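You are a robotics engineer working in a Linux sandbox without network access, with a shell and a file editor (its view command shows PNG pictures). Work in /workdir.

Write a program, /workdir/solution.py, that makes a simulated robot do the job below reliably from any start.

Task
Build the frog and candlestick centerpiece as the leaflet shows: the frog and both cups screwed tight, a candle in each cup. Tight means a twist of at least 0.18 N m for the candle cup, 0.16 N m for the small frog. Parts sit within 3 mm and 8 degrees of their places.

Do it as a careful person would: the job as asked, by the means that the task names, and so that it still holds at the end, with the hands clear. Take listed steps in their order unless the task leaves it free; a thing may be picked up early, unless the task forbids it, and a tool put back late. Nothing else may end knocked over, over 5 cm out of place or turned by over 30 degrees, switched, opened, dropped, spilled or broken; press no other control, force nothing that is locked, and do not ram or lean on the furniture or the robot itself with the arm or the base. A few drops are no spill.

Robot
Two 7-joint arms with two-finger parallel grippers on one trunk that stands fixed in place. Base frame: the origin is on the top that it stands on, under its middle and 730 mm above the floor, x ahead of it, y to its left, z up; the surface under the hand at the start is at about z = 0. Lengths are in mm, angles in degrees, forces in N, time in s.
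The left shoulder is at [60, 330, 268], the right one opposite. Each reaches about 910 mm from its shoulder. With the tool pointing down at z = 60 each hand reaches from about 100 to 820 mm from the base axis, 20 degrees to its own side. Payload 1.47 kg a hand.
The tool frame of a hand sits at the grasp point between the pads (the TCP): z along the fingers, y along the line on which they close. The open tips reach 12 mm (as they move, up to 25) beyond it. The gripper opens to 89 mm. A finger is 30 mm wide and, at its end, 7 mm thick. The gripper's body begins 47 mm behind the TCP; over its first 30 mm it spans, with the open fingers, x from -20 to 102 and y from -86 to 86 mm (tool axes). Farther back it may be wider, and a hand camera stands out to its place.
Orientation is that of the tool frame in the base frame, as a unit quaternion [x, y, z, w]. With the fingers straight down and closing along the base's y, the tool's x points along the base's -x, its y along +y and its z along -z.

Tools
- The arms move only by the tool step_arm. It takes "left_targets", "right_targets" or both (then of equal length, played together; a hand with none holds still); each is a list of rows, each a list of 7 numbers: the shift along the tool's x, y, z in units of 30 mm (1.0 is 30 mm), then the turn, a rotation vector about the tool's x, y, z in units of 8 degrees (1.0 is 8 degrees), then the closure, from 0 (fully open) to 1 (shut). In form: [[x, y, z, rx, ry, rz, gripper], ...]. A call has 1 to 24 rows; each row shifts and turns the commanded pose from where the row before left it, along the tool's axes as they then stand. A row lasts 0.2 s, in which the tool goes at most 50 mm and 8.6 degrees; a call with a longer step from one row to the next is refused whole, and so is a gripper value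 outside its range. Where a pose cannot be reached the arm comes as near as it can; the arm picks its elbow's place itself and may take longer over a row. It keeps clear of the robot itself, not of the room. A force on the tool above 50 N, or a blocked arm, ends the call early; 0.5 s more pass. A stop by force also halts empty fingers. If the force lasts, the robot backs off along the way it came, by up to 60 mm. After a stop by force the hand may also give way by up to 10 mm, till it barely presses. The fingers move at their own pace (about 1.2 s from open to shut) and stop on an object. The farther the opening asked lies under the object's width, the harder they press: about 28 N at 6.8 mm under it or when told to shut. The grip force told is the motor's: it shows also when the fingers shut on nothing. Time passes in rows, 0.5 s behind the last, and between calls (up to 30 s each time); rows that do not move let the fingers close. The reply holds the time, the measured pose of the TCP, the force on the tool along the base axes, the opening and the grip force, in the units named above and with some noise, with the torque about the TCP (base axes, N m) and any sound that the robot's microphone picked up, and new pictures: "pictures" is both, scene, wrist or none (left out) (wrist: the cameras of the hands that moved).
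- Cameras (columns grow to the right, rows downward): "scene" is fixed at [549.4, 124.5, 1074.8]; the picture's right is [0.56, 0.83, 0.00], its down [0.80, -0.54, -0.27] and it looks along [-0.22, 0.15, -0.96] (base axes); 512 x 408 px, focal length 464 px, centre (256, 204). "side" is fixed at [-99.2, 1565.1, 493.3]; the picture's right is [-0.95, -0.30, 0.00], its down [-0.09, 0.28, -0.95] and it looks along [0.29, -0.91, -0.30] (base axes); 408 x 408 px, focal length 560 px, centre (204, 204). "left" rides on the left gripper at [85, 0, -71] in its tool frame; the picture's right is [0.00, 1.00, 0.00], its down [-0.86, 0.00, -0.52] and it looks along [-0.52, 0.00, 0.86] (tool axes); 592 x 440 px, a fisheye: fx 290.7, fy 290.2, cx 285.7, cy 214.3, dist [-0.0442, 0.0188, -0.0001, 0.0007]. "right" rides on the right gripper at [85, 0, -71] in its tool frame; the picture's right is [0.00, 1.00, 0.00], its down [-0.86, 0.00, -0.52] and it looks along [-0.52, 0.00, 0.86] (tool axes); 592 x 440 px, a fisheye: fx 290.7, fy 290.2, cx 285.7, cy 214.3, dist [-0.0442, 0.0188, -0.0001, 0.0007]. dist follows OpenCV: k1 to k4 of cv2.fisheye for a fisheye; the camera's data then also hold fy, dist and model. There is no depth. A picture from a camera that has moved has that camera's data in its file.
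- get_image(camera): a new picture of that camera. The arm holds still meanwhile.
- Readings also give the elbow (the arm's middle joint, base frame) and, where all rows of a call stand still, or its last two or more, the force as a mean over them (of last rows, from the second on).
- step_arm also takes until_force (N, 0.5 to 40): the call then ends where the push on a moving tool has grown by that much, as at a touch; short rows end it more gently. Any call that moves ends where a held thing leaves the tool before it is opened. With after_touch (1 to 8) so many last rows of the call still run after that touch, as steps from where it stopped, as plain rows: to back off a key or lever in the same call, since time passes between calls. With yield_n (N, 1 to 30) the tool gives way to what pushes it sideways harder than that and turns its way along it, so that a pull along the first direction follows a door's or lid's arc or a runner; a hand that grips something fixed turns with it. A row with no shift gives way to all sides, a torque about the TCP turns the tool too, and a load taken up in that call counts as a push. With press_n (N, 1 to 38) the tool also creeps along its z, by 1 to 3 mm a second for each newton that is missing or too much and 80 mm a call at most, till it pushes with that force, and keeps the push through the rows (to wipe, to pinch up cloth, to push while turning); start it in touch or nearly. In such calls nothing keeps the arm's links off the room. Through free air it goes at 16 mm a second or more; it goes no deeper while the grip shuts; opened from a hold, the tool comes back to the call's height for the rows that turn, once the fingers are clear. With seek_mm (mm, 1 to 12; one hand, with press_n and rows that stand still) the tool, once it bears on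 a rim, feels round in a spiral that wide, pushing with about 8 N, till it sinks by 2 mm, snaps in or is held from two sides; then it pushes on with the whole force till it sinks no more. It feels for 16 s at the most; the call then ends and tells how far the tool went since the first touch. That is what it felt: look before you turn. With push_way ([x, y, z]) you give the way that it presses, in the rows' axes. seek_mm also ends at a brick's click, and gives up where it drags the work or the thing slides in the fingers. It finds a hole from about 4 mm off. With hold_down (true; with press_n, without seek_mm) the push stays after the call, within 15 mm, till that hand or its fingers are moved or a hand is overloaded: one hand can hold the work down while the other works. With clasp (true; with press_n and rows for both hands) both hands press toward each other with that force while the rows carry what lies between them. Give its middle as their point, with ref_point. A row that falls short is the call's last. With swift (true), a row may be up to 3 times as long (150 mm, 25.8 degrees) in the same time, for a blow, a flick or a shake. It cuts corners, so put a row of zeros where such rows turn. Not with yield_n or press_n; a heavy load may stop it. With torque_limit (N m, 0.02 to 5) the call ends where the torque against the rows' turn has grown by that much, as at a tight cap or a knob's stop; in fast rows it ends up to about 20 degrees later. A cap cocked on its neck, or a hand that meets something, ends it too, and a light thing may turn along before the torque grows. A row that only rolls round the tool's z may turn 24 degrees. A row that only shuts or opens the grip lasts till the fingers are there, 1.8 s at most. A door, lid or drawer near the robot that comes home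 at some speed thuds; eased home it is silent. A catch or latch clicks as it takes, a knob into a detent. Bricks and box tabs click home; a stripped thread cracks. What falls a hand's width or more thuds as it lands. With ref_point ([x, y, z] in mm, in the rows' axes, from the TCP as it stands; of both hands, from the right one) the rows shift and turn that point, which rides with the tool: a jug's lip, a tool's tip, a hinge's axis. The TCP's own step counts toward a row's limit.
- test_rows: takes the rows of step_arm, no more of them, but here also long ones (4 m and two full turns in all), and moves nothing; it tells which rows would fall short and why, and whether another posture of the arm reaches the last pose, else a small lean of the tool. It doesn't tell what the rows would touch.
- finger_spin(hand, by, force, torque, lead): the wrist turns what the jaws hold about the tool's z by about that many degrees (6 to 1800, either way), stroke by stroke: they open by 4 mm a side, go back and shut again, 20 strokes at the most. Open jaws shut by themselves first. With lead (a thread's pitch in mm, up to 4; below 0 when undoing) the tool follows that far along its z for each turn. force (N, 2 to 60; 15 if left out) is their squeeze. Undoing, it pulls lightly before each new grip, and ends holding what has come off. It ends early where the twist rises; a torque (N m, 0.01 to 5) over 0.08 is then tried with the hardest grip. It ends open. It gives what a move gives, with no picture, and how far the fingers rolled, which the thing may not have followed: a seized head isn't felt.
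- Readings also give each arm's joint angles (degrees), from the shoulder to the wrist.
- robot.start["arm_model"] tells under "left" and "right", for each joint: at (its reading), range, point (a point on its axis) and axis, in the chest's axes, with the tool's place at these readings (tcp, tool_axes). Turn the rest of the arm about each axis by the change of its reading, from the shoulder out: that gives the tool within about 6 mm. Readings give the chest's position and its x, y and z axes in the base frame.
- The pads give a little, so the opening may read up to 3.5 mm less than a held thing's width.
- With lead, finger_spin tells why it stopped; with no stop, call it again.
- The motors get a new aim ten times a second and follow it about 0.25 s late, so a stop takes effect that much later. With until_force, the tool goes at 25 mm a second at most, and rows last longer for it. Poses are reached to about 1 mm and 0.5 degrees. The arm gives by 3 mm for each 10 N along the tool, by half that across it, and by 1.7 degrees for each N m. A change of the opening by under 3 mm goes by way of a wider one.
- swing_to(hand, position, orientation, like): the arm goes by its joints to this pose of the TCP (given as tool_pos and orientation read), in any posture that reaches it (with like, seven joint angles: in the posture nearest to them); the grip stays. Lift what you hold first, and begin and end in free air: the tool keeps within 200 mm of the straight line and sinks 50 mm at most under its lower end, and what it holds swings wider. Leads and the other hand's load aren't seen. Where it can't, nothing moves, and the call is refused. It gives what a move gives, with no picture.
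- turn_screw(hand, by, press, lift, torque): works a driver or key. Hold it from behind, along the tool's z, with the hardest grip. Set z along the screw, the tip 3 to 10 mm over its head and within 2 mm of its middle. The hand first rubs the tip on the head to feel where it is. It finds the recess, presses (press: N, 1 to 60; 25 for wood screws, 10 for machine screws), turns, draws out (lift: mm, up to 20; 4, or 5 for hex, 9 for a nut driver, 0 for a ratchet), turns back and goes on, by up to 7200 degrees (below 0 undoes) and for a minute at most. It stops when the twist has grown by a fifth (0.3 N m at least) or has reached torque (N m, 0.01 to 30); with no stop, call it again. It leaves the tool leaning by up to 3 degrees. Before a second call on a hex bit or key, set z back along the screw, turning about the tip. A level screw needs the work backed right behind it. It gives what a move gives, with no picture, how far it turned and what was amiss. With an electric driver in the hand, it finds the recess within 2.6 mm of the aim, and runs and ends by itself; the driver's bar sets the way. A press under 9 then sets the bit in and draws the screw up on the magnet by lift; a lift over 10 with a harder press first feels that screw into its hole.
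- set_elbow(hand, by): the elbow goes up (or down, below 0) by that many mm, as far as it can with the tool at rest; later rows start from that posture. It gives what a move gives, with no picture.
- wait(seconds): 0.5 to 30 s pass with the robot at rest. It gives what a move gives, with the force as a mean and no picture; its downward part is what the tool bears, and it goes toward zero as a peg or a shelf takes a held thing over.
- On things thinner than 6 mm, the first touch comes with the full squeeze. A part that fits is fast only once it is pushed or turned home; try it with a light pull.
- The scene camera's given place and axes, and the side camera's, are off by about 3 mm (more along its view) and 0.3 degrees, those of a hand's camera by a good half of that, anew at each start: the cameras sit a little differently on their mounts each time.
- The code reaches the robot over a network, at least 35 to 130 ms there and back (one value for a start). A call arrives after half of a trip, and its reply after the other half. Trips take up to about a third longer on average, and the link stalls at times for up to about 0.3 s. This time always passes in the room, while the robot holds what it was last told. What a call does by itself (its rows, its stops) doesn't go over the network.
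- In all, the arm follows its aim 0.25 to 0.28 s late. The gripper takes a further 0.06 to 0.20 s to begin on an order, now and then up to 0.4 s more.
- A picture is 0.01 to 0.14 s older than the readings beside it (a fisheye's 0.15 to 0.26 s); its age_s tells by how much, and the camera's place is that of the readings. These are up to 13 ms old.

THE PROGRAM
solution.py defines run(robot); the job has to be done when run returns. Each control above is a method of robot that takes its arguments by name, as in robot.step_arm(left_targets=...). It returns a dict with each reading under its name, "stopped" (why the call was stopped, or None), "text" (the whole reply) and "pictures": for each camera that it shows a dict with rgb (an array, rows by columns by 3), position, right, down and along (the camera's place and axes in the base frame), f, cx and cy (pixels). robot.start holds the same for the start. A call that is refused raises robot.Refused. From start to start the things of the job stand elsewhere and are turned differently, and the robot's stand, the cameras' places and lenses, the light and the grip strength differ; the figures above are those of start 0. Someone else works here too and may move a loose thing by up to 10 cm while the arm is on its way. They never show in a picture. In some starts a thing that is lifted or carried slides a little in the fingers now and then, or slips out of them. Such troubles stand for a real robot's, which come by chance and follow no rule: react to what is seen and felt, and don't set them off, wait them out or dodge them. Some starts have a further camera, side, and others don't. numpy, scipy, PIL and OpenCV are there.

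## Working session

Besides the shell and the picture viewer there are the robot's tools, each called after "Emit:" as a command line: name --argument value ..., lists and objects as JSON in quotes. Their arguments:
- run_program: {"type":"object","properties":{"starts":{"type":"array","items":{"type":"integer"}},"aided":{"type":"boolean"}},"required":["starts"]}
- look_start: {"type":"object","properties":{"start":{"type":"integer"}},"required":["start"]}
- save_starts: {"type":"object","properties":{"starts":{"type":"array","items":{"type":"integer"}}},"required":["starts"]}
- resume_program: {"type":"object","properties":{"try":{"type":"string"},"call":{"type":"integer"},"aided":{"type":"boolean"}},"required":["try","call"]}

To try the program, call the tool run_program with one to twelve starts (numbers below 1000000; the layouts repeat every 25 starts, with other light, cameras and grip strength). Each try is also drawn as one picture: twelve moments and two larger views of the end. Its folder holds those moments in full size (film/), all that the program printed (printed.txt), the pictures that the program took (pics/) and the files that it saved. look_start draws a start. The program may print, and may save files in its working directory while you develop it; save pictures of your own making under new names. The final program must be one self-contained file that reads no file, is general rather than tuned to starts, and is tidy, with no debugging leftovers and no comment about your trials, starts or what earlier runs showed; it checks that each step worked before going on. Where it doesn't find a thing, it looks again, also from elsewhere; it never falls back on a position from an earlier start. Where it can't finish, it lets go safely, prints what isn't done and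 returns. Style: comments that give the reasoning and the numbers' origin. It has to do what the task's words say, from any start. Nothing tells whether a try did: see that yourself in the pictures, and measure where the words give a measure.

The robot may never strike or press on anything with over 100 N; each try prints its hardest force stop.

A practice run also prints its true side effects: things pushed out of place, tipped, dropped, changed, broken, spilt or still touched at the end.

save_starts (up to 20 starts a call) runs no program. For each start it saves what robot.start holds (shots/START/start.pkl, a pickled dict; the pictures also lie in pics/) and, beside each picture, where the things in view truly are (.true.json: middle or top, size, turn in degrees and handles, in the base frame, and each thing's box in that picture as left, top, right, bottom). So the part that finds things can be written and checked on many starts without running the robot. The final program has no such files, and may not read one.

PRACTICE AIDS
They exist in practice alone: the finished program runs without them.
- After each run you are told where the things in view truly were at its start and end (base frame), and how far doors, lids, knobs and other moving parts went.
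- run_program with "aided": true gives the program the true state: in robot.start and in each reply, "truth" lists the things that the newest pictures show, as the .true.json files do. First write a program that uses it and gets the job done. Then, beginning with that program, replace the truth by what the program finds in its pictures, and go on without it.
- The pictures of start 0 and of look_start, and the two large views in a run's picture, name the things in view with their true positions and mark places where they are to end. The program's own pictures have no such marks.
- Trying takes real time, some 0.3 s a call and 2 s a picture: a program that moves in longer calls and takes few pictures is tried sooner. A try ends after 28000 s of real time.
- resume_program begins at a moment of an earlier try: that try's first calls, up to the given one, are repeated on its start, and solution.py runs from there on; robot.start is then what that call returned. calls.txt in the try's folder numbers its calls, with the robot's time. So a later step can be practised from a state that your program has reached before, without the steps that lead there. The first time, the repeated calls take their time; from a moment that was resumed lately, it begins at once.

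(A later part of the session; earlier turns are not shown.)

View /workdir/view/s.png

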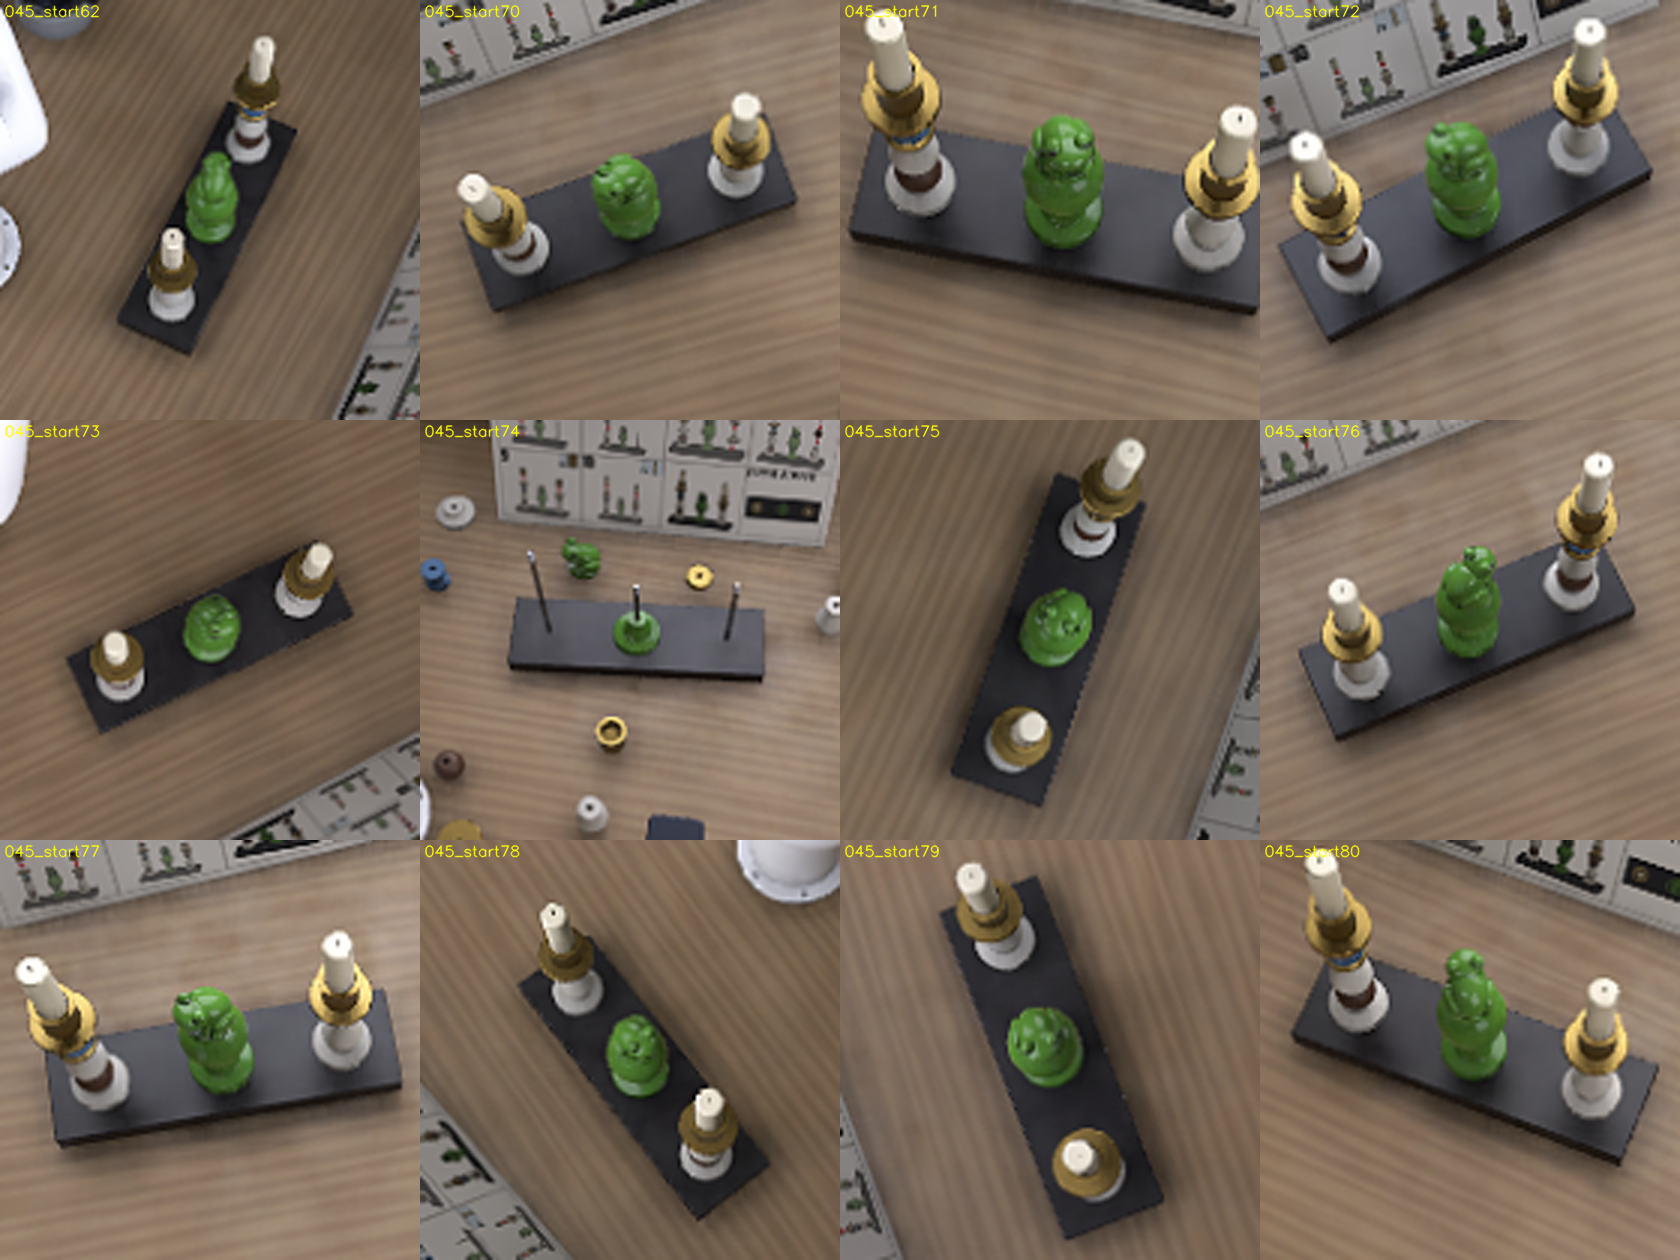

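```bash
cd /workdir && cat src/p4_hand.py
```

```text
# ------------------------------------------------------------------------------------- the arms

MOST_TWIST = 130  # the last joint ends at 175, and the elbow's swing adds up to 40 to it


class Setback(Exception):
    """A move did not go as planned; the step is begun afresh."""


def tool_axes(yaw, lean=0.0):
    """The tool's axes with its camera toward yaw; a lean tips the wrist that way too."""
    return turn("z", yaw + 180) @ turn("y", -lean) @ DOWN


def up_at(lean):
    """The upward direction in the frame of a tool with this lean."""
    return tool_axes(0, lean).T @ UP


def wide(name):
    """An opening with 7 mm to spare on each side; the frog's head juts out by 6 mm more."""
    return 2 * (RADIUS[name] + 7 + 6 * (name == "frog"))


def blend(start, end, stride):
    """Poses along a straight move, at most stride mm and 8 degrees apart."""
    rotation = spin_of(start[1].T @ end[1])
    count = max(1, int(np.ceil(max(np.linalg.norm(end[0] - start[0]) / stride, np.linalg.norm(rotation) / 8.01))))
    return [(start[0] + share * (end[0] - start[0]), start[1] @ spin(share * rotation))
            for share in np.arange(1, count + 1) / count]


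class Hand:
    """One arm. aim is its commanded pose, from which the rows of the next call count."""

    def __init__(self, robot, side):
        self.robot, self.side, self.shoulder = robot, side, SHOULDERS[side]
        self.outward = np.sign(self.shoulder[1])
        self.mount, self.load, self.grip = np.zeros(6), None, 0
        self.read(robot.start, resync=True)
        self.closure = 1 - min(self.opening / 89, 1)

    def read(self, reply, resync):
        """Takes in a reply. After a stop, or with resync, the next rows count from the measured pose."""
        self.position, self.elbow, self.joints = (np.array(reply[f"{self.side}_{key}"])
                                                  for key in ("tool_pos", "elbow", "joint angles"))
        self.twist = self.outward * self.joints[6]  # the arms are mirror images
        self.axes = Rotation.from_quat(reply[f"{self.side}_orientation"]).as_matrix()
        self.opening, self.pinch, self.torque = (reply[f"{self.side}_{key}"]
                                                 for key in ("opening", "finger_force", "torque"))
        troubles = [words for words in ("out of reach", "leant on something") if words in reply["text"]]
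        self.stopped = reply["stopped"] or ", ".join(troubles)
        if resync or self.stopped:
            self.aim = self.position, self.axes

    def rows(self, poses):
        """Poses in the base frame as step_arm's rows, in its units of 30 mm and 8 degrees."""
        return [[*(axes.T @ (position - start) / 30).tolist(), *(spin_of(axes.T @ turned) / 8).tolist(), self.closure]
                for (start, axes), (position, turned) in zip([self.aim, *poses], poses)]

    def follow(self, poses, **options):
        """Moves through the poses. True if a touch, or anything else, ended the move early."""
        poses = blend(self.aim, poses[0], 46) + poses[1:]  # a row may go 50 mm, and a call has 24
        for first in range(0, len(poses), 24):
            some = poses[first:first + 24]
            reply = self.robot.step_arm(**{f"{self.side}_targets": self.rows(some)}, pictures="none", **options)
            self.aim = some[-1]
            # After these, as after a stop, the arm takes its measured pose for the commanded one.
            self.read(reply, resync="press_n" in options or "yield_n" in options)
            if self.stopped:
                return True
        return False

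    def go(self, position, axes=None, stride=45, rest=0, **options):
        """A straight move. Two rows of rest let the arm stop before a picture, which is 0.26 s old."""
        end = position, self.aim[1] if axes is None else axes
        return self.follow(blend(self.aim, end, stride) + [end] * rest, **options)

    def rise(self, height):
        """Straight up to at least this height, with the fingers down."""
        position, axes = self.aim
        if position[2] < height - 5 or axes[2, 2] > -np.cos(np.radians(2)):
            self.go(position + max(height - position[2], 0) * UP, tool_axes(bearing(axes[:, 0])))

    def settle(self, position, axes, within=0.4, **options):
        """A move ends up to 4 mm off; a few small corrections bring that under half a millimetre."""
        for _ in range(4):
            error, twist = self.position - position, spin_of(axes.T @ self.axes)
            if np.abs(error).max() < within and np.abs(twist).max() < 0.6:
                break
            self.aim = position + 0.7 * error, axes @ spin(0.7 * twist)
            if self.go(position, axes, **options):
                return True
        self.aim = position, axes
        return False

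    def raise_elbow(self):
        """The arm picks its elbow's place itself, and move by move lets it sink to one side."""
        aim, wrist = self.aim, self.position - WRIST * self.axes[:, 2]
        if abs((self.elbow - self.shoulder) @ heading(bearing(wrist - self.shoulder) + 90)) > 40:
            self.read(self.robot.set_elbow(hand=self.side, by=400), resync=False)
            self.aim = aim

    def open_to(self, opening):
        """Sets the opening for the moves to come."""
        self.closure = float(np.clip(1 - opening / 89, 0, 1))

    def fingers(self, opening):
        """Moves the fingers now."""
        self.open_to(opening)
        self.follow([self.aim])

    def squeeze(self):
        self.fingers(0)
        self.grip = self.opening

    def let_go(self):
        self.fingers(max(wide(self.load.name), self.opening))
        self.load = None

    def holds(self):
        """Whether the load is still gripped at about the same width; the pads give by up to 3.5 mm."""
        return self.opening > self.grip - 4

    def underside(self):
        """Height of the load's foot."""
        return (self.position + self.axes @ self.load.foot)[2]

    def look(self):
        return View(self.robot.get_image(camera=self.side)["pictures"][self.side], self)

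    def round_shoulder(self, azimuth, radius, height, twist):
        """A pose with the fingers down; twist 0 has the camera facing away from the shoulder."""
        return self.shoulder + radius * heading(azimuth) + height * UP, tool_axes(azimuth + twist)

    def polar(self, pose):
        """The inverse of round_shoulder."""
        azimuth = bearing(pose[0] - self.shoulder)
        return np.array([azimuth, apart(pose[0], self.shoulder), pose[0][2], wrap(bearing(pose[1][:, 0]) - azimuth)])

    def arc(self, end, pace=1.0):
        """Poses round the shoulder to an upright pose, so that the wrist never passes close to it
        and the last joint turns the way that it can. A pace over 1 turns the wrist late."""
        first, last = self.polar(self.aim), self.polar(end)
        first[3] = self.twist + wrap(first[3] - self.twist)
        shares = np.linspace(0, 1, 200)[:, None]
        path = first + np.column_stack([shares, shares, shares, shares ** pace]) * (last - first)
        places = self.shoulder + path[:, 1:2] * heading(path[:, 0]) + path[:, 2:3] * UP
        places[:, 0] = np.minimum(places[:, 0], max(self.aim[0][0], end[0][0], 450))  # short of the leaflets
        yaws = path[:, 0] + path[:, 3]
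        # Spread the rows evenly, at nine tenths of the 50 mm and 8.6 degrees that one may take.
        effort = np.maximum(np.linalg.norm(np.diff(places, axis=0), axis=1) / 45, np.abs(np.diff(yaws)) / 7.5)
        effort = np.cumsum([0, *effort])
        marks = np.linspace(0, effort[-1], int(effort[-1]) + 2)[1:]
        rows = np.column_stack([np.interp(marks, effort, column) for column in (*places.T, yaws)])
        return [(row[:3], tool_axes(row[3])) for row in rows]

    def gates(self, hovers, height):
        """Places at carrying height near these ones, that the arm can swing through freely: within
        its reach (see reaches), short of the wall's sill, and ahead of the camera pole."""
        out = (hovers - self.shoulder) * [1, 1, 0]
        farthest = 70 + np.sqrt(650 ** 2 - (height + 12) ** 2)
        gates = self.shoulder + np.clip(np.linalg.norm(out, axis=1, keepdims=True), 240, farthest) * unit(out)
        gates[:, 0] = np.clip(gates[:, 0], np.where(np.abs(gates[:, 1]) < 200, 130, -np.inf), 560)
        return gates + np.maximum(hovers[:, 2:], height) * UP

    def reaches(self, positions, axes):
        """By test_rows, the wrist (280 mm behind the TCP) must stay 205 mm from the shoulder's axis,
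        and the joint before it (76 mm inboard) within 650 mm of the shoulder, which is 268 mm high.
        Nor can it go more than 27 degrees behind the shoulder."""
        wrist = positions - 280 * axes[..., 2] - self.shoulder
        radius = np.hypot(wrist[..., 0], wrist[..., 1])
        return (radius > 205) & (np.hypot(radius - 76, wrist[..., 2] - 268) < 650) & (wrist[..., 0] > -0.45 * radius)

    def can_follow(self, poses):
        return "every row" in self.robot.test_rows(**{f"{self.side}_targets": self.rows(poses)})["text"]
```

```bash
cd /workdir && sed -n 1,330p src/p5_job.py
```

```text
# -------------------------------------------------------------------------------------- the job

# A held part: the middle of its underside and its facing in the tool frame, and the lean that sets it
# upright. A rough one isn't held exactly enough for a rod; it has to be stood on the table first.
Load = namedtuple("Load", "name foot lean rough facing", defaults=[False, NO_FACING])
# How a hand gets to its work: gate is a pose at carrying height, hover is where it takes a look.
Way = namedtuple("Way", "score hand gate hover goal load")

TIGHT = {"frog": 0.16, "candle cup": 0.18}  # N m, from the task
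LIGHT_TOUCH = 3  # seven times the force reading's noise
MOST_LEAN = (-65, 50)  # beyond these, the forearm or the camera meets the table
ASKEW = np.sin(np.radians(30))  # jaws that are so far from square to the frog meet its nose and tilt it
TWISTS = range(-MOST_TWIST, MOST_TWIST + 1, 10)


class GiveUp(Exception):
    """The job can't be finished."""


def grasp(name, lean):
    """How a part sits in the fingers when it is taken off the table at this lean. A leaning finger
    is lowest at one corner (15 mm from its middle), so the part is taken 6 mm inside that corner."""
    kind = KINDS[name]
    pad = np.array([9 * np.sign(lean), 0, finger_tip(kind.width)])
    height = kind.reach + 6 * abs(np.sin(np.radians(lean)))
    return Load(name, pad - height * up_at(lean), lean)


def grasp_fallen(part, lean):
    """The same for a fallen part, whose foot is the spot under its girth. That goes 10 mm inside
    the finger tips, or as near to there as the table lets their lower corner come."""
    girth, tip = part.girth(), finger_tip(2 * RADIUS[part.name])
    foot = [0, 0, tip - 10] - (girth - part.below(girth))[2] * up_at(lean)
    corner_height = ([15 * np.sign(lean), 0, tip] - foot) @ up_at(lean)
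    return Load(part.name, foot + min(corner_height - 1.5, 0) * up_at(lean), lean)


def righted(part, position, axes):
    """The load that a fallen part makes in a hand at this pose, and by how much it will be short
    of standing when it is let go (3 mm of height count as a degree). The hand can't turn a part
    right over: a flat one topples the rest of the way, a long one takes a second round."""
    axis = unit(part.axis @ axes * [1, 0, 1])  # the jaws set it square to themselves
    girth = (part.girth() - position) @ axes * [1, 0, 1]
    points = circles(KINDS[part.name].profile, girth - np.linalg.norm(part.girth() - part.foot) * axis, axis)
    wanted = np.degrees(np.arctan2(-axis[0], -axis[2]))
    lean = np.clip(wanted, *MOST_LEAN)
    up, shape = up_at(lean), hand_shape(2 * RADIUS[part.name])
    underside = (points @ up).min()
    lowest = min(underside, (shape[:, :3] @ up - shape[:, 3] - 5 * (shape[:, 2] < -45)).min())
    load = Load(part.name, girth + (lowest - girth @ up) * up, lean, rough=True)
    return load, abs(wanted - lean) + (underside - lowest) / 3


def likeness(way, other):
    """1 for the same way, falling to 0 for one that is turned by 60 degrees or goes elsewhere."""
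    if way.hand is not other.hand or apart(way.goal[0], other.goal[0]) > 40:
        return 0
    return ramp(np.linalg.norm(spin_of(way.goal[1].T @ other.goal[1])), 60, 0)


class Job:
    """The whole task: what is known of the table, and the moves that change it."""

    def __init__(self, robot):
        self.robot, self.hands = robot, [Hand(robot, side) for side in SHOULDERS]
        self.calibration, self.table, self.busy = Calibration(self.hands), None, None
        self.tried = []  # the ways taken in this step
        self.last_seen = None  # where to begin the search for a part that is missing
        self.searched = []  # the pictures of the last such search
        self.base_lost = self.base_searched = False

    # ---- getting about

    def carrying_height(self, load=None):
        """30 mm between the tallest thing and the finger tips, or the rim of a tilted load."""
        tallest = max(self.table.base.top(rod) for rod in RODS) if self.table else 0
        return max(270, tallest + 30 + (max(load.foot[2], 25) + 12 if load else 25))

    def holder(self):
        return next((hand for hand in self.hands if hand.load), None)

    def park(self, hand):
        """Straight out to its own side, where the other arm doesn't come."""
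        self.travel(hand, hand.round_shoulder(90 * hand.outward, 380, 340, np.clip(hand.twist, -90, 90)))

    def call_up(self, hand):
        """One arm works at a time; the other waits out at its side."""
        if self.busy not in (None, hand):
            self.park(self.busy)
        self.busy = hand

    def untwist(self, hand):
        """Once the third joint has gone half round, joint limits keep the elbow low. Out at the side
        there is room to swing back to the plain posture, whose joint angles are alike for both arms."""
        pose = hand.round_shoulder(90 * hand.outward, 380, 340, 0)
        self.travel(hand, pose)
        with suppress(self.robot.Refused):
            reply = self.robot.swing_to(hand=hand.side, position=pose[0].tolist(), like=[-90, -20, 0, 117, 0, 82, 0],
                                        orientation=Rotation.from_matrix(pose[1]).as_quat().tolist())
            hand.read(reply, resync=True)

    def roomiest_arc(self, hand, gate):
        """Of the arcs that turn the wrist early or late, the one on which the camera stays clearest."""
        arcs = [hand.arc(gate, pace) for pace in (1, 0.5, 2, 0.25, 4)]
        if self.table is None:
            return arcs[0]
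        shape = hand_shape(hand.opening)
        return max(arcs, key=lambda arc: self.table.clearance(hand, *map(np.array, zip(*arc)), shape).min())

    def travel(self, hand, gate, rest=0):
        """Up to carrying height and round to the gate. A hand that is stopped gets clear, then gives up."""
        hand.rise(self.carrying_height(hand.load))
        if hand.follow(self.roomiest_arc(hand, gate) + [gate] * rest):
            setback = Setback(hand.stopped)
            self.last_seen = hand.position
            if hand.position[0] < 200:  # the robot's own parts all stand behind the hand
                hand.go(hand.position + [70, 0, 0])
            raise setback

    def ways(self, hand, load, target, back, ignore, twists=TWISTS):
        """Every way for this hand to bring a load's foot to target, scored by the room it leaves.
        The last back mm run along the fingers toward a loose part, otherwise straight down."""
        azimuth, twists = bearing(target - hand.shoulder), np.array(twists)
        axes = np.array([tool_axes(azimuth + twist, load.lean) for twist in twists]).reshape(-1, 3, 3)
        goals = target - axes @ load.foot
        hovers = goals + back * (-axes[..., 2] if isinstance(ignore, Part) else UP)
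        usable = hand.reaches(goals, axes) & hand.reaches(hovers, axes)
        if not usable.any():
            return []
        twists, axes, goals, hovers = twists[usable], axes[usable], goals[usable], hovers[usable]
        gates = hand.gates(hovers, self.carrying_height(load))
        stations = [(gates + share * (hovers - gates),
                     np.array([tool_axes(azimuth + twist, share * load.lean) for twist in twists]))
                    for share in (0, 0.25, 0.5, 0.75)]
        stations += [(hovers + share * (goals - hovers), axes) for share in (0, 0.4, 0.7, 1)]
        rim = circles([(RADIUS[load.name], 3)], load.foot, axes[0].T @ UP, 8)
        shape = np.vstack([hand_shape(wide(load.name)), np.column_stack([rim, np.full(8, -6)])])
        room = self.table.clearance(hand, *map(np.array, zip(*stations)), shape, ignore).min(0)
        # Scores are in mm of room. Under 3 mm, a move's error, each one counts fourfold.
        scores = room + np.minimum(room - 3, 0) * 3 - np.abs(twists) / 60 - min(abs(load.lean), 25) / 4
        return [Way(score, hand, (gate, tool_axes(azimuth + twist)), (hover, turned), (goal, turned), load)
                for score, twist, gate, hover, goal, turned in zip(scores, twists, gates, hovers, goals, axes)]

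    def choose(self, ways):
        """The best way that the arm can really follow; what has failed once counts for less."""
        ways = [way for way in ways if way.score > -20]  # a 3 mm overlap, which the model's margins cover
        ways.sort(key=lambda way: 4 * sum(likeness(way, old) for old in self.tried) - way.score)
        for way in ways[:40]:
            self.call_up(way.hand)
            if way.hand.can_follow(self.roomiest_arc(way.hand, way.gate)[::-3][::-1] + [way.hover, way.goal]):
                self.tried.append(way)
                return way
        raise Setback("no way there")

    @contextmanager
    def visit(self, ways):
        """Brings a hand to the hover pose of the best way and, come what may, back out again."""
        way = self.choose(ways)
        hand = way.hand
        if hand.load is None:
            hand.open_to(wide(way.load.name))
        self.travel(hand, way.gate)
        hand.raise_elbow()
        try:
            if hand.go(*way.hover, rest=2, **({"until_force": 2 * LIGHT_TOUCH} if way.score < 3 else {})):
                raise Setback(hand.stopped)
            hand.raise_elbow()
            yield way
        finally:
            self.last_seen = hand.position
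            self.back_off(way)
            hand.go(way.gate[0], tool_axes(bearing(hand.aim[1][:, 0])))

    def back_off(self, way, rest=0):
        """Back to the hover pose's level, parallel to the way in."""
        hand, out = way.hand, unit(way.hover[0] - way.goal[0])
        to_go = (way.hover[0] - hand.aim[0]) @ out
        if to_go > 2:
            hand.go(hand.aim[0] + to_go * out, stride=20, rest=rest)

    # ---- looking

    def sweep(self):
        """Pictures of the whole table: each hand swings out and back with its camera turned to
        one side and then to the other, so that every spot is seen from several directions."""
        views = []
        for hand in self.hands:
            self.call_up(hand)
            twist, azimuths = 90 * np.sign(hand.twist or 1), [90, 55, 20, -15, -50]
            if hand.load is None:
                hand.open_to(89)
            for azimuth, turned in ([(azimuth, twist) for azimuth in azimuths] + [(-50, 0)]
                                    + [(azimuth, -twist) for azimuth in azimuths[::-1]]):
                height = self.carrying_height(hand.load) + 20
                self.travel(hand, hand.round_shoulder(azimuth * hand.outward, 380, height, turned), rest=2)
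                views.append(hand.look())
        return views

    def survey(self):
        """Finds the parts, calibrates the cameras on them, and maps the base and all that is in the way."""
        for hand in self.hands:
            hand.rise(340)
        for hand in sorted(self.hands, key=lambda hand: -hand.outward * hand.polar(hand.aim)[0]):
            self.park(hand)
        names = [name for name, _ in STEPS]
        views = [View(self.robot.get_image(camera="scene")["pictures"]["scene"])] + self.sweep()
        sighted = sight_parts(views, set(names))
        for part in take_stock(sighted, names):
            for view in views:
                self.calibration.add(view, part)
        self.calibration.solve()
        for view in views[1:]:
            view.remount(view.hand.mount)
        base = find_base(views, {rod: [] for rod in RODS}) or find_base(self.sweep(), {rod: [] for rod in RODS})
        if base is None:
            raise GiveUp("the base was not found")
        parts = take_stock([fit_part(views, part.name, part.foot, 6) for part in sighted], names)
        for frog in (part for part in parts if part.name == "frog"):
            frog.facing = find_facing(views, frog.foot)
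        self.table = Table(views, base, parts)

    def check_neighbours(self, view, target):
        """Someone may have moved a part near the hand's way. True if one is now elsewhere."""
        moved = False
        for index, part in enumerate(self.table.parts):
            if (part is not target and part.upright and apart(part.foot, view.tcp) < 200
                    and in_view(view, part.name, part.foot, 0.9)
                    and fit_part([view], part.name, part.foot, 5).score < 0.3):
                sighted = sight_parts([view], [part.name])
                found = next((found for found in sighted if self.table.unclaimed(found, part)), None)
                if found and found.score > 0.6 and 8 < apart(found.foot, part.foot) < 130:  # they move it by 100
                    self.table.parts[index], moved = found, True
        return moved

    def look_round(self, near):
        """Pictures of a place from three sides."""
        hand = min(self.hands, key=lambda hand: abs(apart(near, hand.shoulder) - 350))
        self.call_up(hand)
        if hand.load is None:
            hand.open_to(89)
        azimuth = np.clip(bearing(near - hand.shoulder) * hand.outward, -55, 100) * hand.outward
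        radius = np.clip(apart(near, hand.shoulder) - 40, 280, 420)
        views, side = [], np.sign(hand.twist or 1)
        for twist in (100 * side, 0, -100 * side):
            self.travel(hand, hand.round_shoulder(azimuth, radius, self.carrying_height(hand.load), twist), rest=2)
            views.append(hand.look())
        return views

    def look_for(self, name):
        """Searches where the part was last seen, then everywhere. True if it is on the list again."""
        self.searched = self.look_round(self.last_seen)
        part = self.table.find_stray(self.searched, name, self.last_seen)
        if part.score < GOOD_FIT:
            self.searched += self.sweep()
            part = self.table.find_stray(self.searched, name, self.last_seen)
        if name == "frog":
            part.facing = find_facing(self.searched, part.foot)
        if found := part.score > GOOD_FIT - 0.1:
            self.table.parts.append(part)
        return found

    def track_base(self, view, least):
        """Screwing and feeling push the base about a little. False if it is gone."""
        base = self.table.base
        fits = [base.refit([view], 6)]
        if fits[0][1] < least + 0.1:
            fits += [Base(base.middle + along * heading(base.yaw), base.yaw + turned, base.stacks).refit([view], 6)
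                     for along in (-12, 0, 12) for turned in range(-16, 17, 4)]
        fit, score = max(fits, key=lambda fit: fit[1])
        if score > least:
            self.table.base = fit
        return score > least

    def look_for_base(self):
        """Searches where the base was last seen, then everywhere."""
        old = self.table.base
        views = self.look_round(old.middle)
        base = find_base(views, old.stacks) or find_base(views + self.sweep(), old.stacks)
        if base is None:
            raise GiveUp("the base was not found")
        self.table.base, self.base_lost, self.base_searched = base, False, True

    def locate(self, view, part):
        """Corrects a standing part's place from a close picture. False if it doesn't stand there."""
        name, seen = part.name, fit_part([view], part.name, part.foot, 10)
        if name == "frog":  # its outline is only roughly that of a turned part
            part.foot = find_plinth(view, seen.foot)
            return seen.score > FAIR_FIT - 0.1
        # The outline alone would also fit a ball that has rolled, or a part on its head.
        pixel = find_bore(view, name, seen.foot) if name in THREADED else None
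        marked = pixel is not None if name in THREADED else mark_shows(view, name, seen.foot, UP) >= 0.5
        if seen.score < FAIR_FIT or not marked:
            return False
        if apart(seen.foot, part.foot) > 4:
            part.place = seen.foot.copy()
        part.foot = seen.foot
        if pixel is not None:
            part.foot = view.on_level(pixel, seen.foot[2] + HEIGHT[name]) - HEIGHT[name] * UP
        self.calibration.add(view, part)
        return True

    def locate_fallen(self, view, part):
        """The same for a fallen part; the close picture also shows best which end is which."""
        views = [view, *nearest(self.searched, part.name, part.foot, 2)]
        seen = fit_fallen(views, part.name, view.project(part.middle()), part.below(part.foot)[2])
        part.foot, part.axis = seen.foot, seen.axis
        return self.still_there(view, part)

    def still_there(self, view, part):
        """In the hand's shade colours are unsure. 40 % or more of a part's edge shows, under 5 % without it."""
        self.calibration.add(view, part)
        edges = (close_edges if part.upright else View.outline)(view, part.name, part.foot, part.axis)
        return match([(view, *edges)], LEVEL_SHIFTS, [4, 4])[1][0] > 0.22

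    def look_at_load(self, hand):
        """A picture with the load masked out. If the load has slid down in the fingers, its edges
        fit clearly better lower down, and it is taken to hang there from now on."""
        view, load = hand.look(), hand.load
        down = -up_at(load.lean)
        axis, fits = -view.tool @ down, []
        for drop in (0, *range(-12, 28, 4)):
            edges = close_edges(view, load.name, view.tcp + view.tool @ (load.foot + drop * down), axis)
            step, share = match([(view, *edges)], [shift(-axis), shift(view.tool[:, 1])], [2.2, 1.5])
            fits.append((share[0], drop + step[0]))
        share, drop = max(fits)
        if share > max(fits[0][0] + 0.1, 0.35):
            hand.load = load._replace(foot=load.foot + drop * down)
        view.paint(view.usable, load.name, view.tcp + view.tool @ hand.load.foot, axis, 0)
```

```bash
cd /workdir && sed -n 331,800p src/p5_job.py
```

```text
        return view

    # ---- taking and setting down

    def rod_ways(self, hand, load, rod):
        """Ways to bring a load to its rod. What is screwed must be held in line with the wrist."""
        if load.rough or (load.name in SCREWED and (abs(load.lean) > 2 or abs(load.facing[1]) > ASKEW)):
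            return []
        lowest = self.lowest(load, rod)
        # For screwing the wrist begins wound up, so that it can start the thread in one go.
        return self.ways(hand, load, self.table.base.rod(rod, lowest), self.table.base.top(rod) + 60 - lowest,
                         rod, (100, 110, 120) if load.name in SCREWED else TWISTS)

    def lowest(self, load, rod):
        """How low the load can be taken: to its seat, or till the rod's tip is 4 mm from the palm."""
        return max(self.table.base.seat(rod), RODS[rod][1] - (load.foot[2] + 43))

    def ways_to(self, part, rod):
        """Ways to take a standing part; leaning ones only where an upright hand has little room."""
        ways, name = [], part.name
        for hand in self.hands:
            for lean in (0, 10, 15, 20, 25, 35, -10, -15, -20, -25):
                load = grasp(name, lean)
                found = self.ways(hand, load, part.foot, HEIGHT[name] - KINDS[name].reach + 40, part)
                # A change of arms costs a little. The steepest lean is kept for parts beside the robot's feet.
                cost = (hand is not self.busy) + 6 * (lean > 25)
                # A grip that can't take the part to its rod means a detour, to set it down and grip anew.
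                stranded = bool(found) and not self.rod_ways(hand, load, rod)
                detours = [max(stranded, ramp(abs(part.facing @ way.goal[1][:, 1]), 0.1, ASKEW)) for way in found]
                found = [way._replace(score=way.score - cost - 8 * detour) for way, detour in zip(found, detours)]
                ways += found
                if lean == 0 and any(way.score > 11 for way in found):
                    break
        return ways

    def ways_to_fallen(self, part):
        """Ways to take a fallen part across its axis; best those that then stand it up in one go."""
        ways, costs = [], []
        for hand in self.hands:
            for lean in (MOST_LEAN[0], -45, -20, 0, 20, 35):
                for way in self.ways(hand, grasp_fallen(part, lean), part.below(part.girth()), 60, part):
                    skew = np.degrees(np.arcsin(abs(part.axis @ way.goal[1][:, 1])))
                    if skew < 20:
                        ways.append(way)
                        costs.append((skew + righted(part, *way.goal)[1]) / 2)
        return [way._replace(score=way.score + min(costs) - cost) for way, cost in zip(ways, costs)]

    def pick(self, name, rod):
        """Takes the handiest part of this kind, with a look from above and one between the fingers."""
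        for hand in self.hands:
            if abs(hand.joints[2]) > 110:
                self.untwist(hand)
        options = [(way, part) for part in self.table.parts if part.name == name
                   for way in (self.ways_to(part, rod) if part.upright else self.ways_to_fallen(part))]
        with self.visit([way for way, _ in options]) as way:
            part = next(part for option, part in options if option is way)
            hand, (goal, axes), planned = way.hand, way.goal, Part(name, part.foot, axis=part.axis)
            above = hand.look()
            neighbour_moved = self.check_neighbours(above, part)
            if not (self.locate if planned.upright else self.locate_fallen)(above, part):
                self.table.parts.remove(part)
                raise Setback(f"the {name} is not where it was")
            if neighbour_moved or apart(part.girth(), planned.girth()) > 5 or part.axis @ planned.axis < 0.9:
                raise Setback("something has been moved")
            self.reach_round(hand, goal + (part.girth() - planned.girth()) * [1, 1, 0], axes)
            between = hand.look()
            if not self.still_there(between, part):
                raise Setback(f"the {name} is not between the fingers")
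            hand.squeeze()
            # The pads give by up to 3.5 mm, and the frog's nose adds up to 4.5 mm.
            if not (-4 < hand.grip - KINDS[name].width < 2 + 3 * (name == "frog") if planned.upright
                    else hand.grip > 15):
                hand.fingers(wide(name))
                raise Setback(f"the {name} does not sit right in the grip")
            if planned.upright:
                hand.load = self.as_held(way, part, above, between)
            else:
                hand.load = righted(part, hand.position, hand.axes)[0]
            self.table.parts.remove(part)
            self.calibration.solve()
            hand.go(hand.aim[0] + 4 * UP)

    def reach_round(self, hand, goal, axes):
        """Feels its way down round a part; the last 6 mm go in small steps."""
        if (hand.go(goal + 6 * unit(hand.aim[0] - goal), axes, until_force=LIGHT_TOUCH)
                or hand.settle(goal, axes, 0.7, until_force=2 * LIGHT_TOUCH)):
            raise Setback("the fingers did not get round the part")

    def as_held(self, way, part, above, between):
        """The jaws centre a round part, and along the pads it stays where it stood. How they have
        pushed the frog is seen by comparing with the picture from before they closed."""
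        hand = way.hand
        if part.name != "frog":
            return way.load._replace(foot=(part.foot - hand.position) @ hand.axes * [1, 0, 1])
        pushed = find_plinth(hand.look(), part.foot) - find_plinth(between, part.foot)
        return way.load._replace(foot=(part.foot + pushed - hand.position) @ hand.axes,
                                 facing=find_facing([above, between], part.foot) @ hand.axes)

    def check_load(self):
        """Takes note if the load has slipped out, or slid so far that a narrower part is gripped."""
        hand = self.holder()
        if hand and not hand.holds():
            hand.squeeze()
            print(f"the {hand.load.name} has slipped")
            hand.load = hand.load._replace(rough=True) if hand.grip > 8 else None

    def set_down(self, hand, rod=None):
        """Stands the load on a free spot from where an upright hand can take it to its rod."""
        load, table = hand.load, self.table
        takers = [taker for taker in self.hands if rod is None or self.rod_ways(taker, grasp(load.name, 0), rod)]
        spots = [spot for spot in table.free_spots(table.base.middle)
                 if any(250 < apart(spot, taker.shoulder) < 600 for taker in takers)
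                 and 250 < apart(spot, hand.shoulder) < 640 and spot[0] > 130]
        with self.visit([way for spot in spots[:60:5] for way in self.ways(hand, load, spot, 60, None)]) as way:
            goal, axes = way.goal
            if not (hand.go(goal + 8 * UP, until_force=LIGHT_TOUCH)
                    or hand.settle(goal + 5 * UP, axes, 1, until_force=LIGHT_TOUCH)):
                hand.go(goal - 4 * UP, stride=1.5, until_force=2)
            # A load that has slid touches down early, by 25 mm at the most.
            if not hand.holds() or hand.underside() > 25:
                raise Setback(f"the {load.name} did not get down to the table")
            if not load.rough:  # how a rough one stands has to be seen
                foot = (hand.position + hand.axes @ load.foot) * [1, 1, 0]
                table.parts.append(Part(load.name, foot, facing=hand.axes @ load.facing))
            hand.let_go()

    # ---- fitting

    def line_up(self, hand, rod, axes):
        """From the hover pose to 4 mm over the rod's tip or the cup's rim, looking twice on the way."""
        table, mouth = self.table, self.table.base.top(rod)

        def holding_at(height):
            return table.base.rod(rod, height) - axes @ hand.load.foot

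        # A base that has just been found from three sides needs less proof.
        self.base_lost = not self.track_base(self.look_at_load(hand), FAIR_FIT - 0.1 * self.base_searched)
        if self.base_lost:
            raise Setback("the base is not where it was")
        if (hand.go(holding_at(mouth + 9), axes, until_force=LIGHT_TOUCH)
                or hand.settle(holding_at(mouth + 4), axes, until_force=LIGHT_TOUCH)):
            raise Setback("something is in the way above the rod")
        # From so close the hand hides much of the base, which fitted a moment ago.
        if not self.track_base(self.look_at_load(hand), FAIR_FIT - 0.1):
            raise Setback("the base does not show as it should")
        if np.linalg.norm(holding_at(mouth + 4) - hand.position) > 1.5:
            hand.settle(holding_at(mouth + 4), axes, until_force=LIGHT_TOUCH)

    def lower(self, hand, height, stride, force):
        """Lowers the load's underside to this height or till it touches, giving way sideways."""
        drop = hand.underside() - height
        return drop > 1 and hand.go(hand.aim[0] - drop * UP, stride=stride, until_force=force, yield_n=1.5)

    def enter(self, hand, mouth):
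        """Gets the hole over the rod, or the candle into the cup. A first touch is often only the
        hole's edge, which a second push gets past; after that the hand feels round for the hole."""
        def on_rim():
            return hand.holds() and hand.underside() > mouth - 3.2

        hand.go(hand.aim[0] - 12 * UP, stride=2, until_force=LIGHT_TOUCH)
        if on_rim():
            self.lower(hand, mouth - 8, 1.5, LIGHT_TOUCH + 1)
        if on_rim():
            hand.follow([hand.aim] * 3, press_n=5, seek_mm=5, push_way=(-hand.axes.T @ UP).tolist())
        return not on_rim()

    def slide_home(self, hand, rod):
        """Takes the load down as far as the hand can go; the rest of the way it falls by itself.
        Where it gets to its seat, the touch there also proves the height of the stack below."""
        lowest = self.lowest(hand.load, rod)
        seated = lowest == self.table.base.seat(rod)
        for force in (6, 10):
            touched = self.lower(hand, lowest - 7 * seated, 4, force)
            if not hand.holds() or hand.underside() < lowest + 5:
                break
        else:
            raise Setback(f"the {hand.load.name} does not go down")
        if seated and hand.holds() and not touched and hand.underside() < lowest - 5:
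            print(f"the stack on the {rod} rod is lower than it should be")

    def screw(self, hand):
        """Starts the thread with 220 degrees under a light push, makes it tight and lets go.
        The lead of 0.9 mm is how far a part sinks in one turn."""
        start, name = hand.aim, hand.load.name
        hand.follow([(start[0], start[1] @ turn("z", 10 * row)) for row in range(1, 23)],
                    press_n=4, torque_limit=0.15, yield_n=2)
        # A thread that has caught holds against a pull of 5 N, where a loose part binds with 3 at most.
        # The force counts from the push that is still on.
        if not hand.go(hand.aim[0] + 18 * UP, stride=0.8, until_force=4 + 5) or not hand.holds():
            raise Setback("the thread has not caught")
        # Half as much again as is asked for; at twice as much the base turns on the table. A weak grip
        # asks only what its two pads can pass on (friction 0.29, measured), as slipping shoves the base about.
        torque = min(1.5 * TIGHT[name], 2 * 0.29 * hand.pinch * RADIUS[name] / 1000)
        hand.load = None
        seated = any(self.spin_down(hand, torque) and self.resists(hand, 0.7 * TIGHT[name]) for _ in range(5))
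        # A weak grip gains a little with each new hold, so the margin is given up only bit by bit.
        margins = 1.4, 1.3, 1.2, 1.2, 1.1, 1.1, 1, 1, 1, 1
        if not (seated and any(self.resists(hand, margin * TIGHT[name]) for margin in margins)):
            raise GiveUp(f"the {name} does not get tight")

    def spin_down(self, hand, torque):
        """Turns the part on, stroke by stroke. True if that ended at this twist."""
        hand.read(self.robot.finger_spin(hand=hand.side, by=1800, force=15, torque=torque, lead=0.9), resync=True)
        hand.open_to(hand.opening)
        if hand.opening < 15:
            raise Setback("the part has come off its rod")
        return "torque asked for" in hand.stopped

    def resists(self, hand, torque):
        """A slow try of the twist with a new grip, which a passing jolt can't fool."""
        opening = hand.opening
        if abs(hand.twist) > 110:  # the last joint needs some slack, for this and for the way up
            hand.go(hand.aim[0], hand.aim[1] @ turn("z", 50 * np.sign(hand.twist)))
        hand.fingers(0)
        # The limit counts from the twist at the start, and closing jaws may have left one the other way.
        start, limit = hand.aim, torque - min(hand.torque[2], 0)
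        hand.follow([(start[0], start[1] @ turn("z", row)) for row in range(1, 21)], torque_limit=limit)
        resisted = "torque grew" in hand.stopped
        hand.fingers(opening)
        return resisted

    def fit(self, hand, ways, rod):
        """Puts the load on its rod. True if it then holds there by its thread, or is seen there."""
        name = hand.load.name
        with self.visit(ways) as way:
            self.line_up(hand, rod, way.goal[1])
            entered = self.enter(hand, self.table.base.top(rod))
            if not hand.holds() or not (entered or name in SCREWED):
                raise Setback(f"the {name} did not go on")
            if name in SCREWED:
                self.screw(hand)
            else:
                self.slide_home(hand, rod)
                hand.let_go()
            self.back_off(way, rest=2)
            view = hand.look()
        if name in SCREWED or self.shows([view], name, rod):
            self.table.base.stacks[rod].append(name)
            self.track_base(view, FAIR_FIT)
            return True
        return False

    def shows(self, views, name, rod):
        """A part in its place fills half of its outline or more with its colour."""
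        foot = self.table.base.rod(rod, self.table.base.seat(rod))
        return max(colour_shares(view, name, foot)[0] for view in views) > 0.35

    # ---- the steps

    def advance(self, name, rod):
        """Does the next thing that this step needs. True once the part is in its place."""
        table = self.table
        self.check_load()
        if self.base_lost:
            self.look_for_base()
        if hand := self.holder():
            if ways := self.rod_ways(hand, hand.load, rod):
                return self.fit(hand, ways, rod)
            self.set_down(hand, rod)
            return False
        loose, fitted = [part.name for part in table.parts], sum(table.base.stacks.values(), [])
        if (loose + fitted).count(name) < [step[0] for step in STEPS].count(name):
            over_rod = apart(self.last_seen, table.base.rod(rod, 0)) < 40 and name not in SCREWED and self.tried
            if not self.look_for(name):
                # Last held over the rod and nowhere else to be seen, it may be where it belongs.
                if over_rod and self.shows(self.look_round(table.base.rod(rod, 0)), name, rod):
                    table.base.stacks[rod].append(name)
                    return True
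                if name not in loose:
                    raise GiveUp(f"the {name} was not found")
        self.pick(name, rod)
        return False

    def do_step(self, name, rod):
        """One step of the leaflet. It takes two rounds if all goes well, and up to eight for a fallen part."""
        self.tried, self.last_seen, self.base_searched = [], self.table.base.middle, False
        misses = 0
        for _ in range(24):
            try:
                if self.advance(name, rod):
                    return
            except (Setback, self.robot.Refused) as setback:
                print(f"{name}: {setback}")
                hand = self.holder()
                misses = misses + 1 if hand else 0
                if misses == 3:  # the grip itself may be at fault
                    hand.load, misses = hand.load._replace(rough=True), 0
        raise GiveUp(f"the {name} could not be put on the {rod} rod")

    def stand_clear(self):
        """Sets down whatever is still held and takes the hand away from the work."""
        for _ in range(4):
            try:
                self.check_load()
                if hand := self.holder():
                    self.set_down(hand)
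                if self.busy:
                    self.park(self.busy)
                return
            except (Setback, self.robot.Refused) as setback:
                print(f"standing clear: {setback}")


def run(robot):
    """Works through the leaflet's steps, and ends with the hands empty and clear whatever happens."""
    job, to_do = Job(robot), list(STEPS)
    try:
        job.survey()
        while to_do:
            job.do_step(*to_do[0])
            to_do.pop(0)
    except Exception as trouble:  # not only GiveUp: no fault may leave a part in the hand
        print(f"Stopped: {trouble!r}")
    job.stand_clear()
    print("Not done: " + ", ".join(f"{name} on the {rod} rod" for name, rod in to_do) if to_do else "Done.")
```

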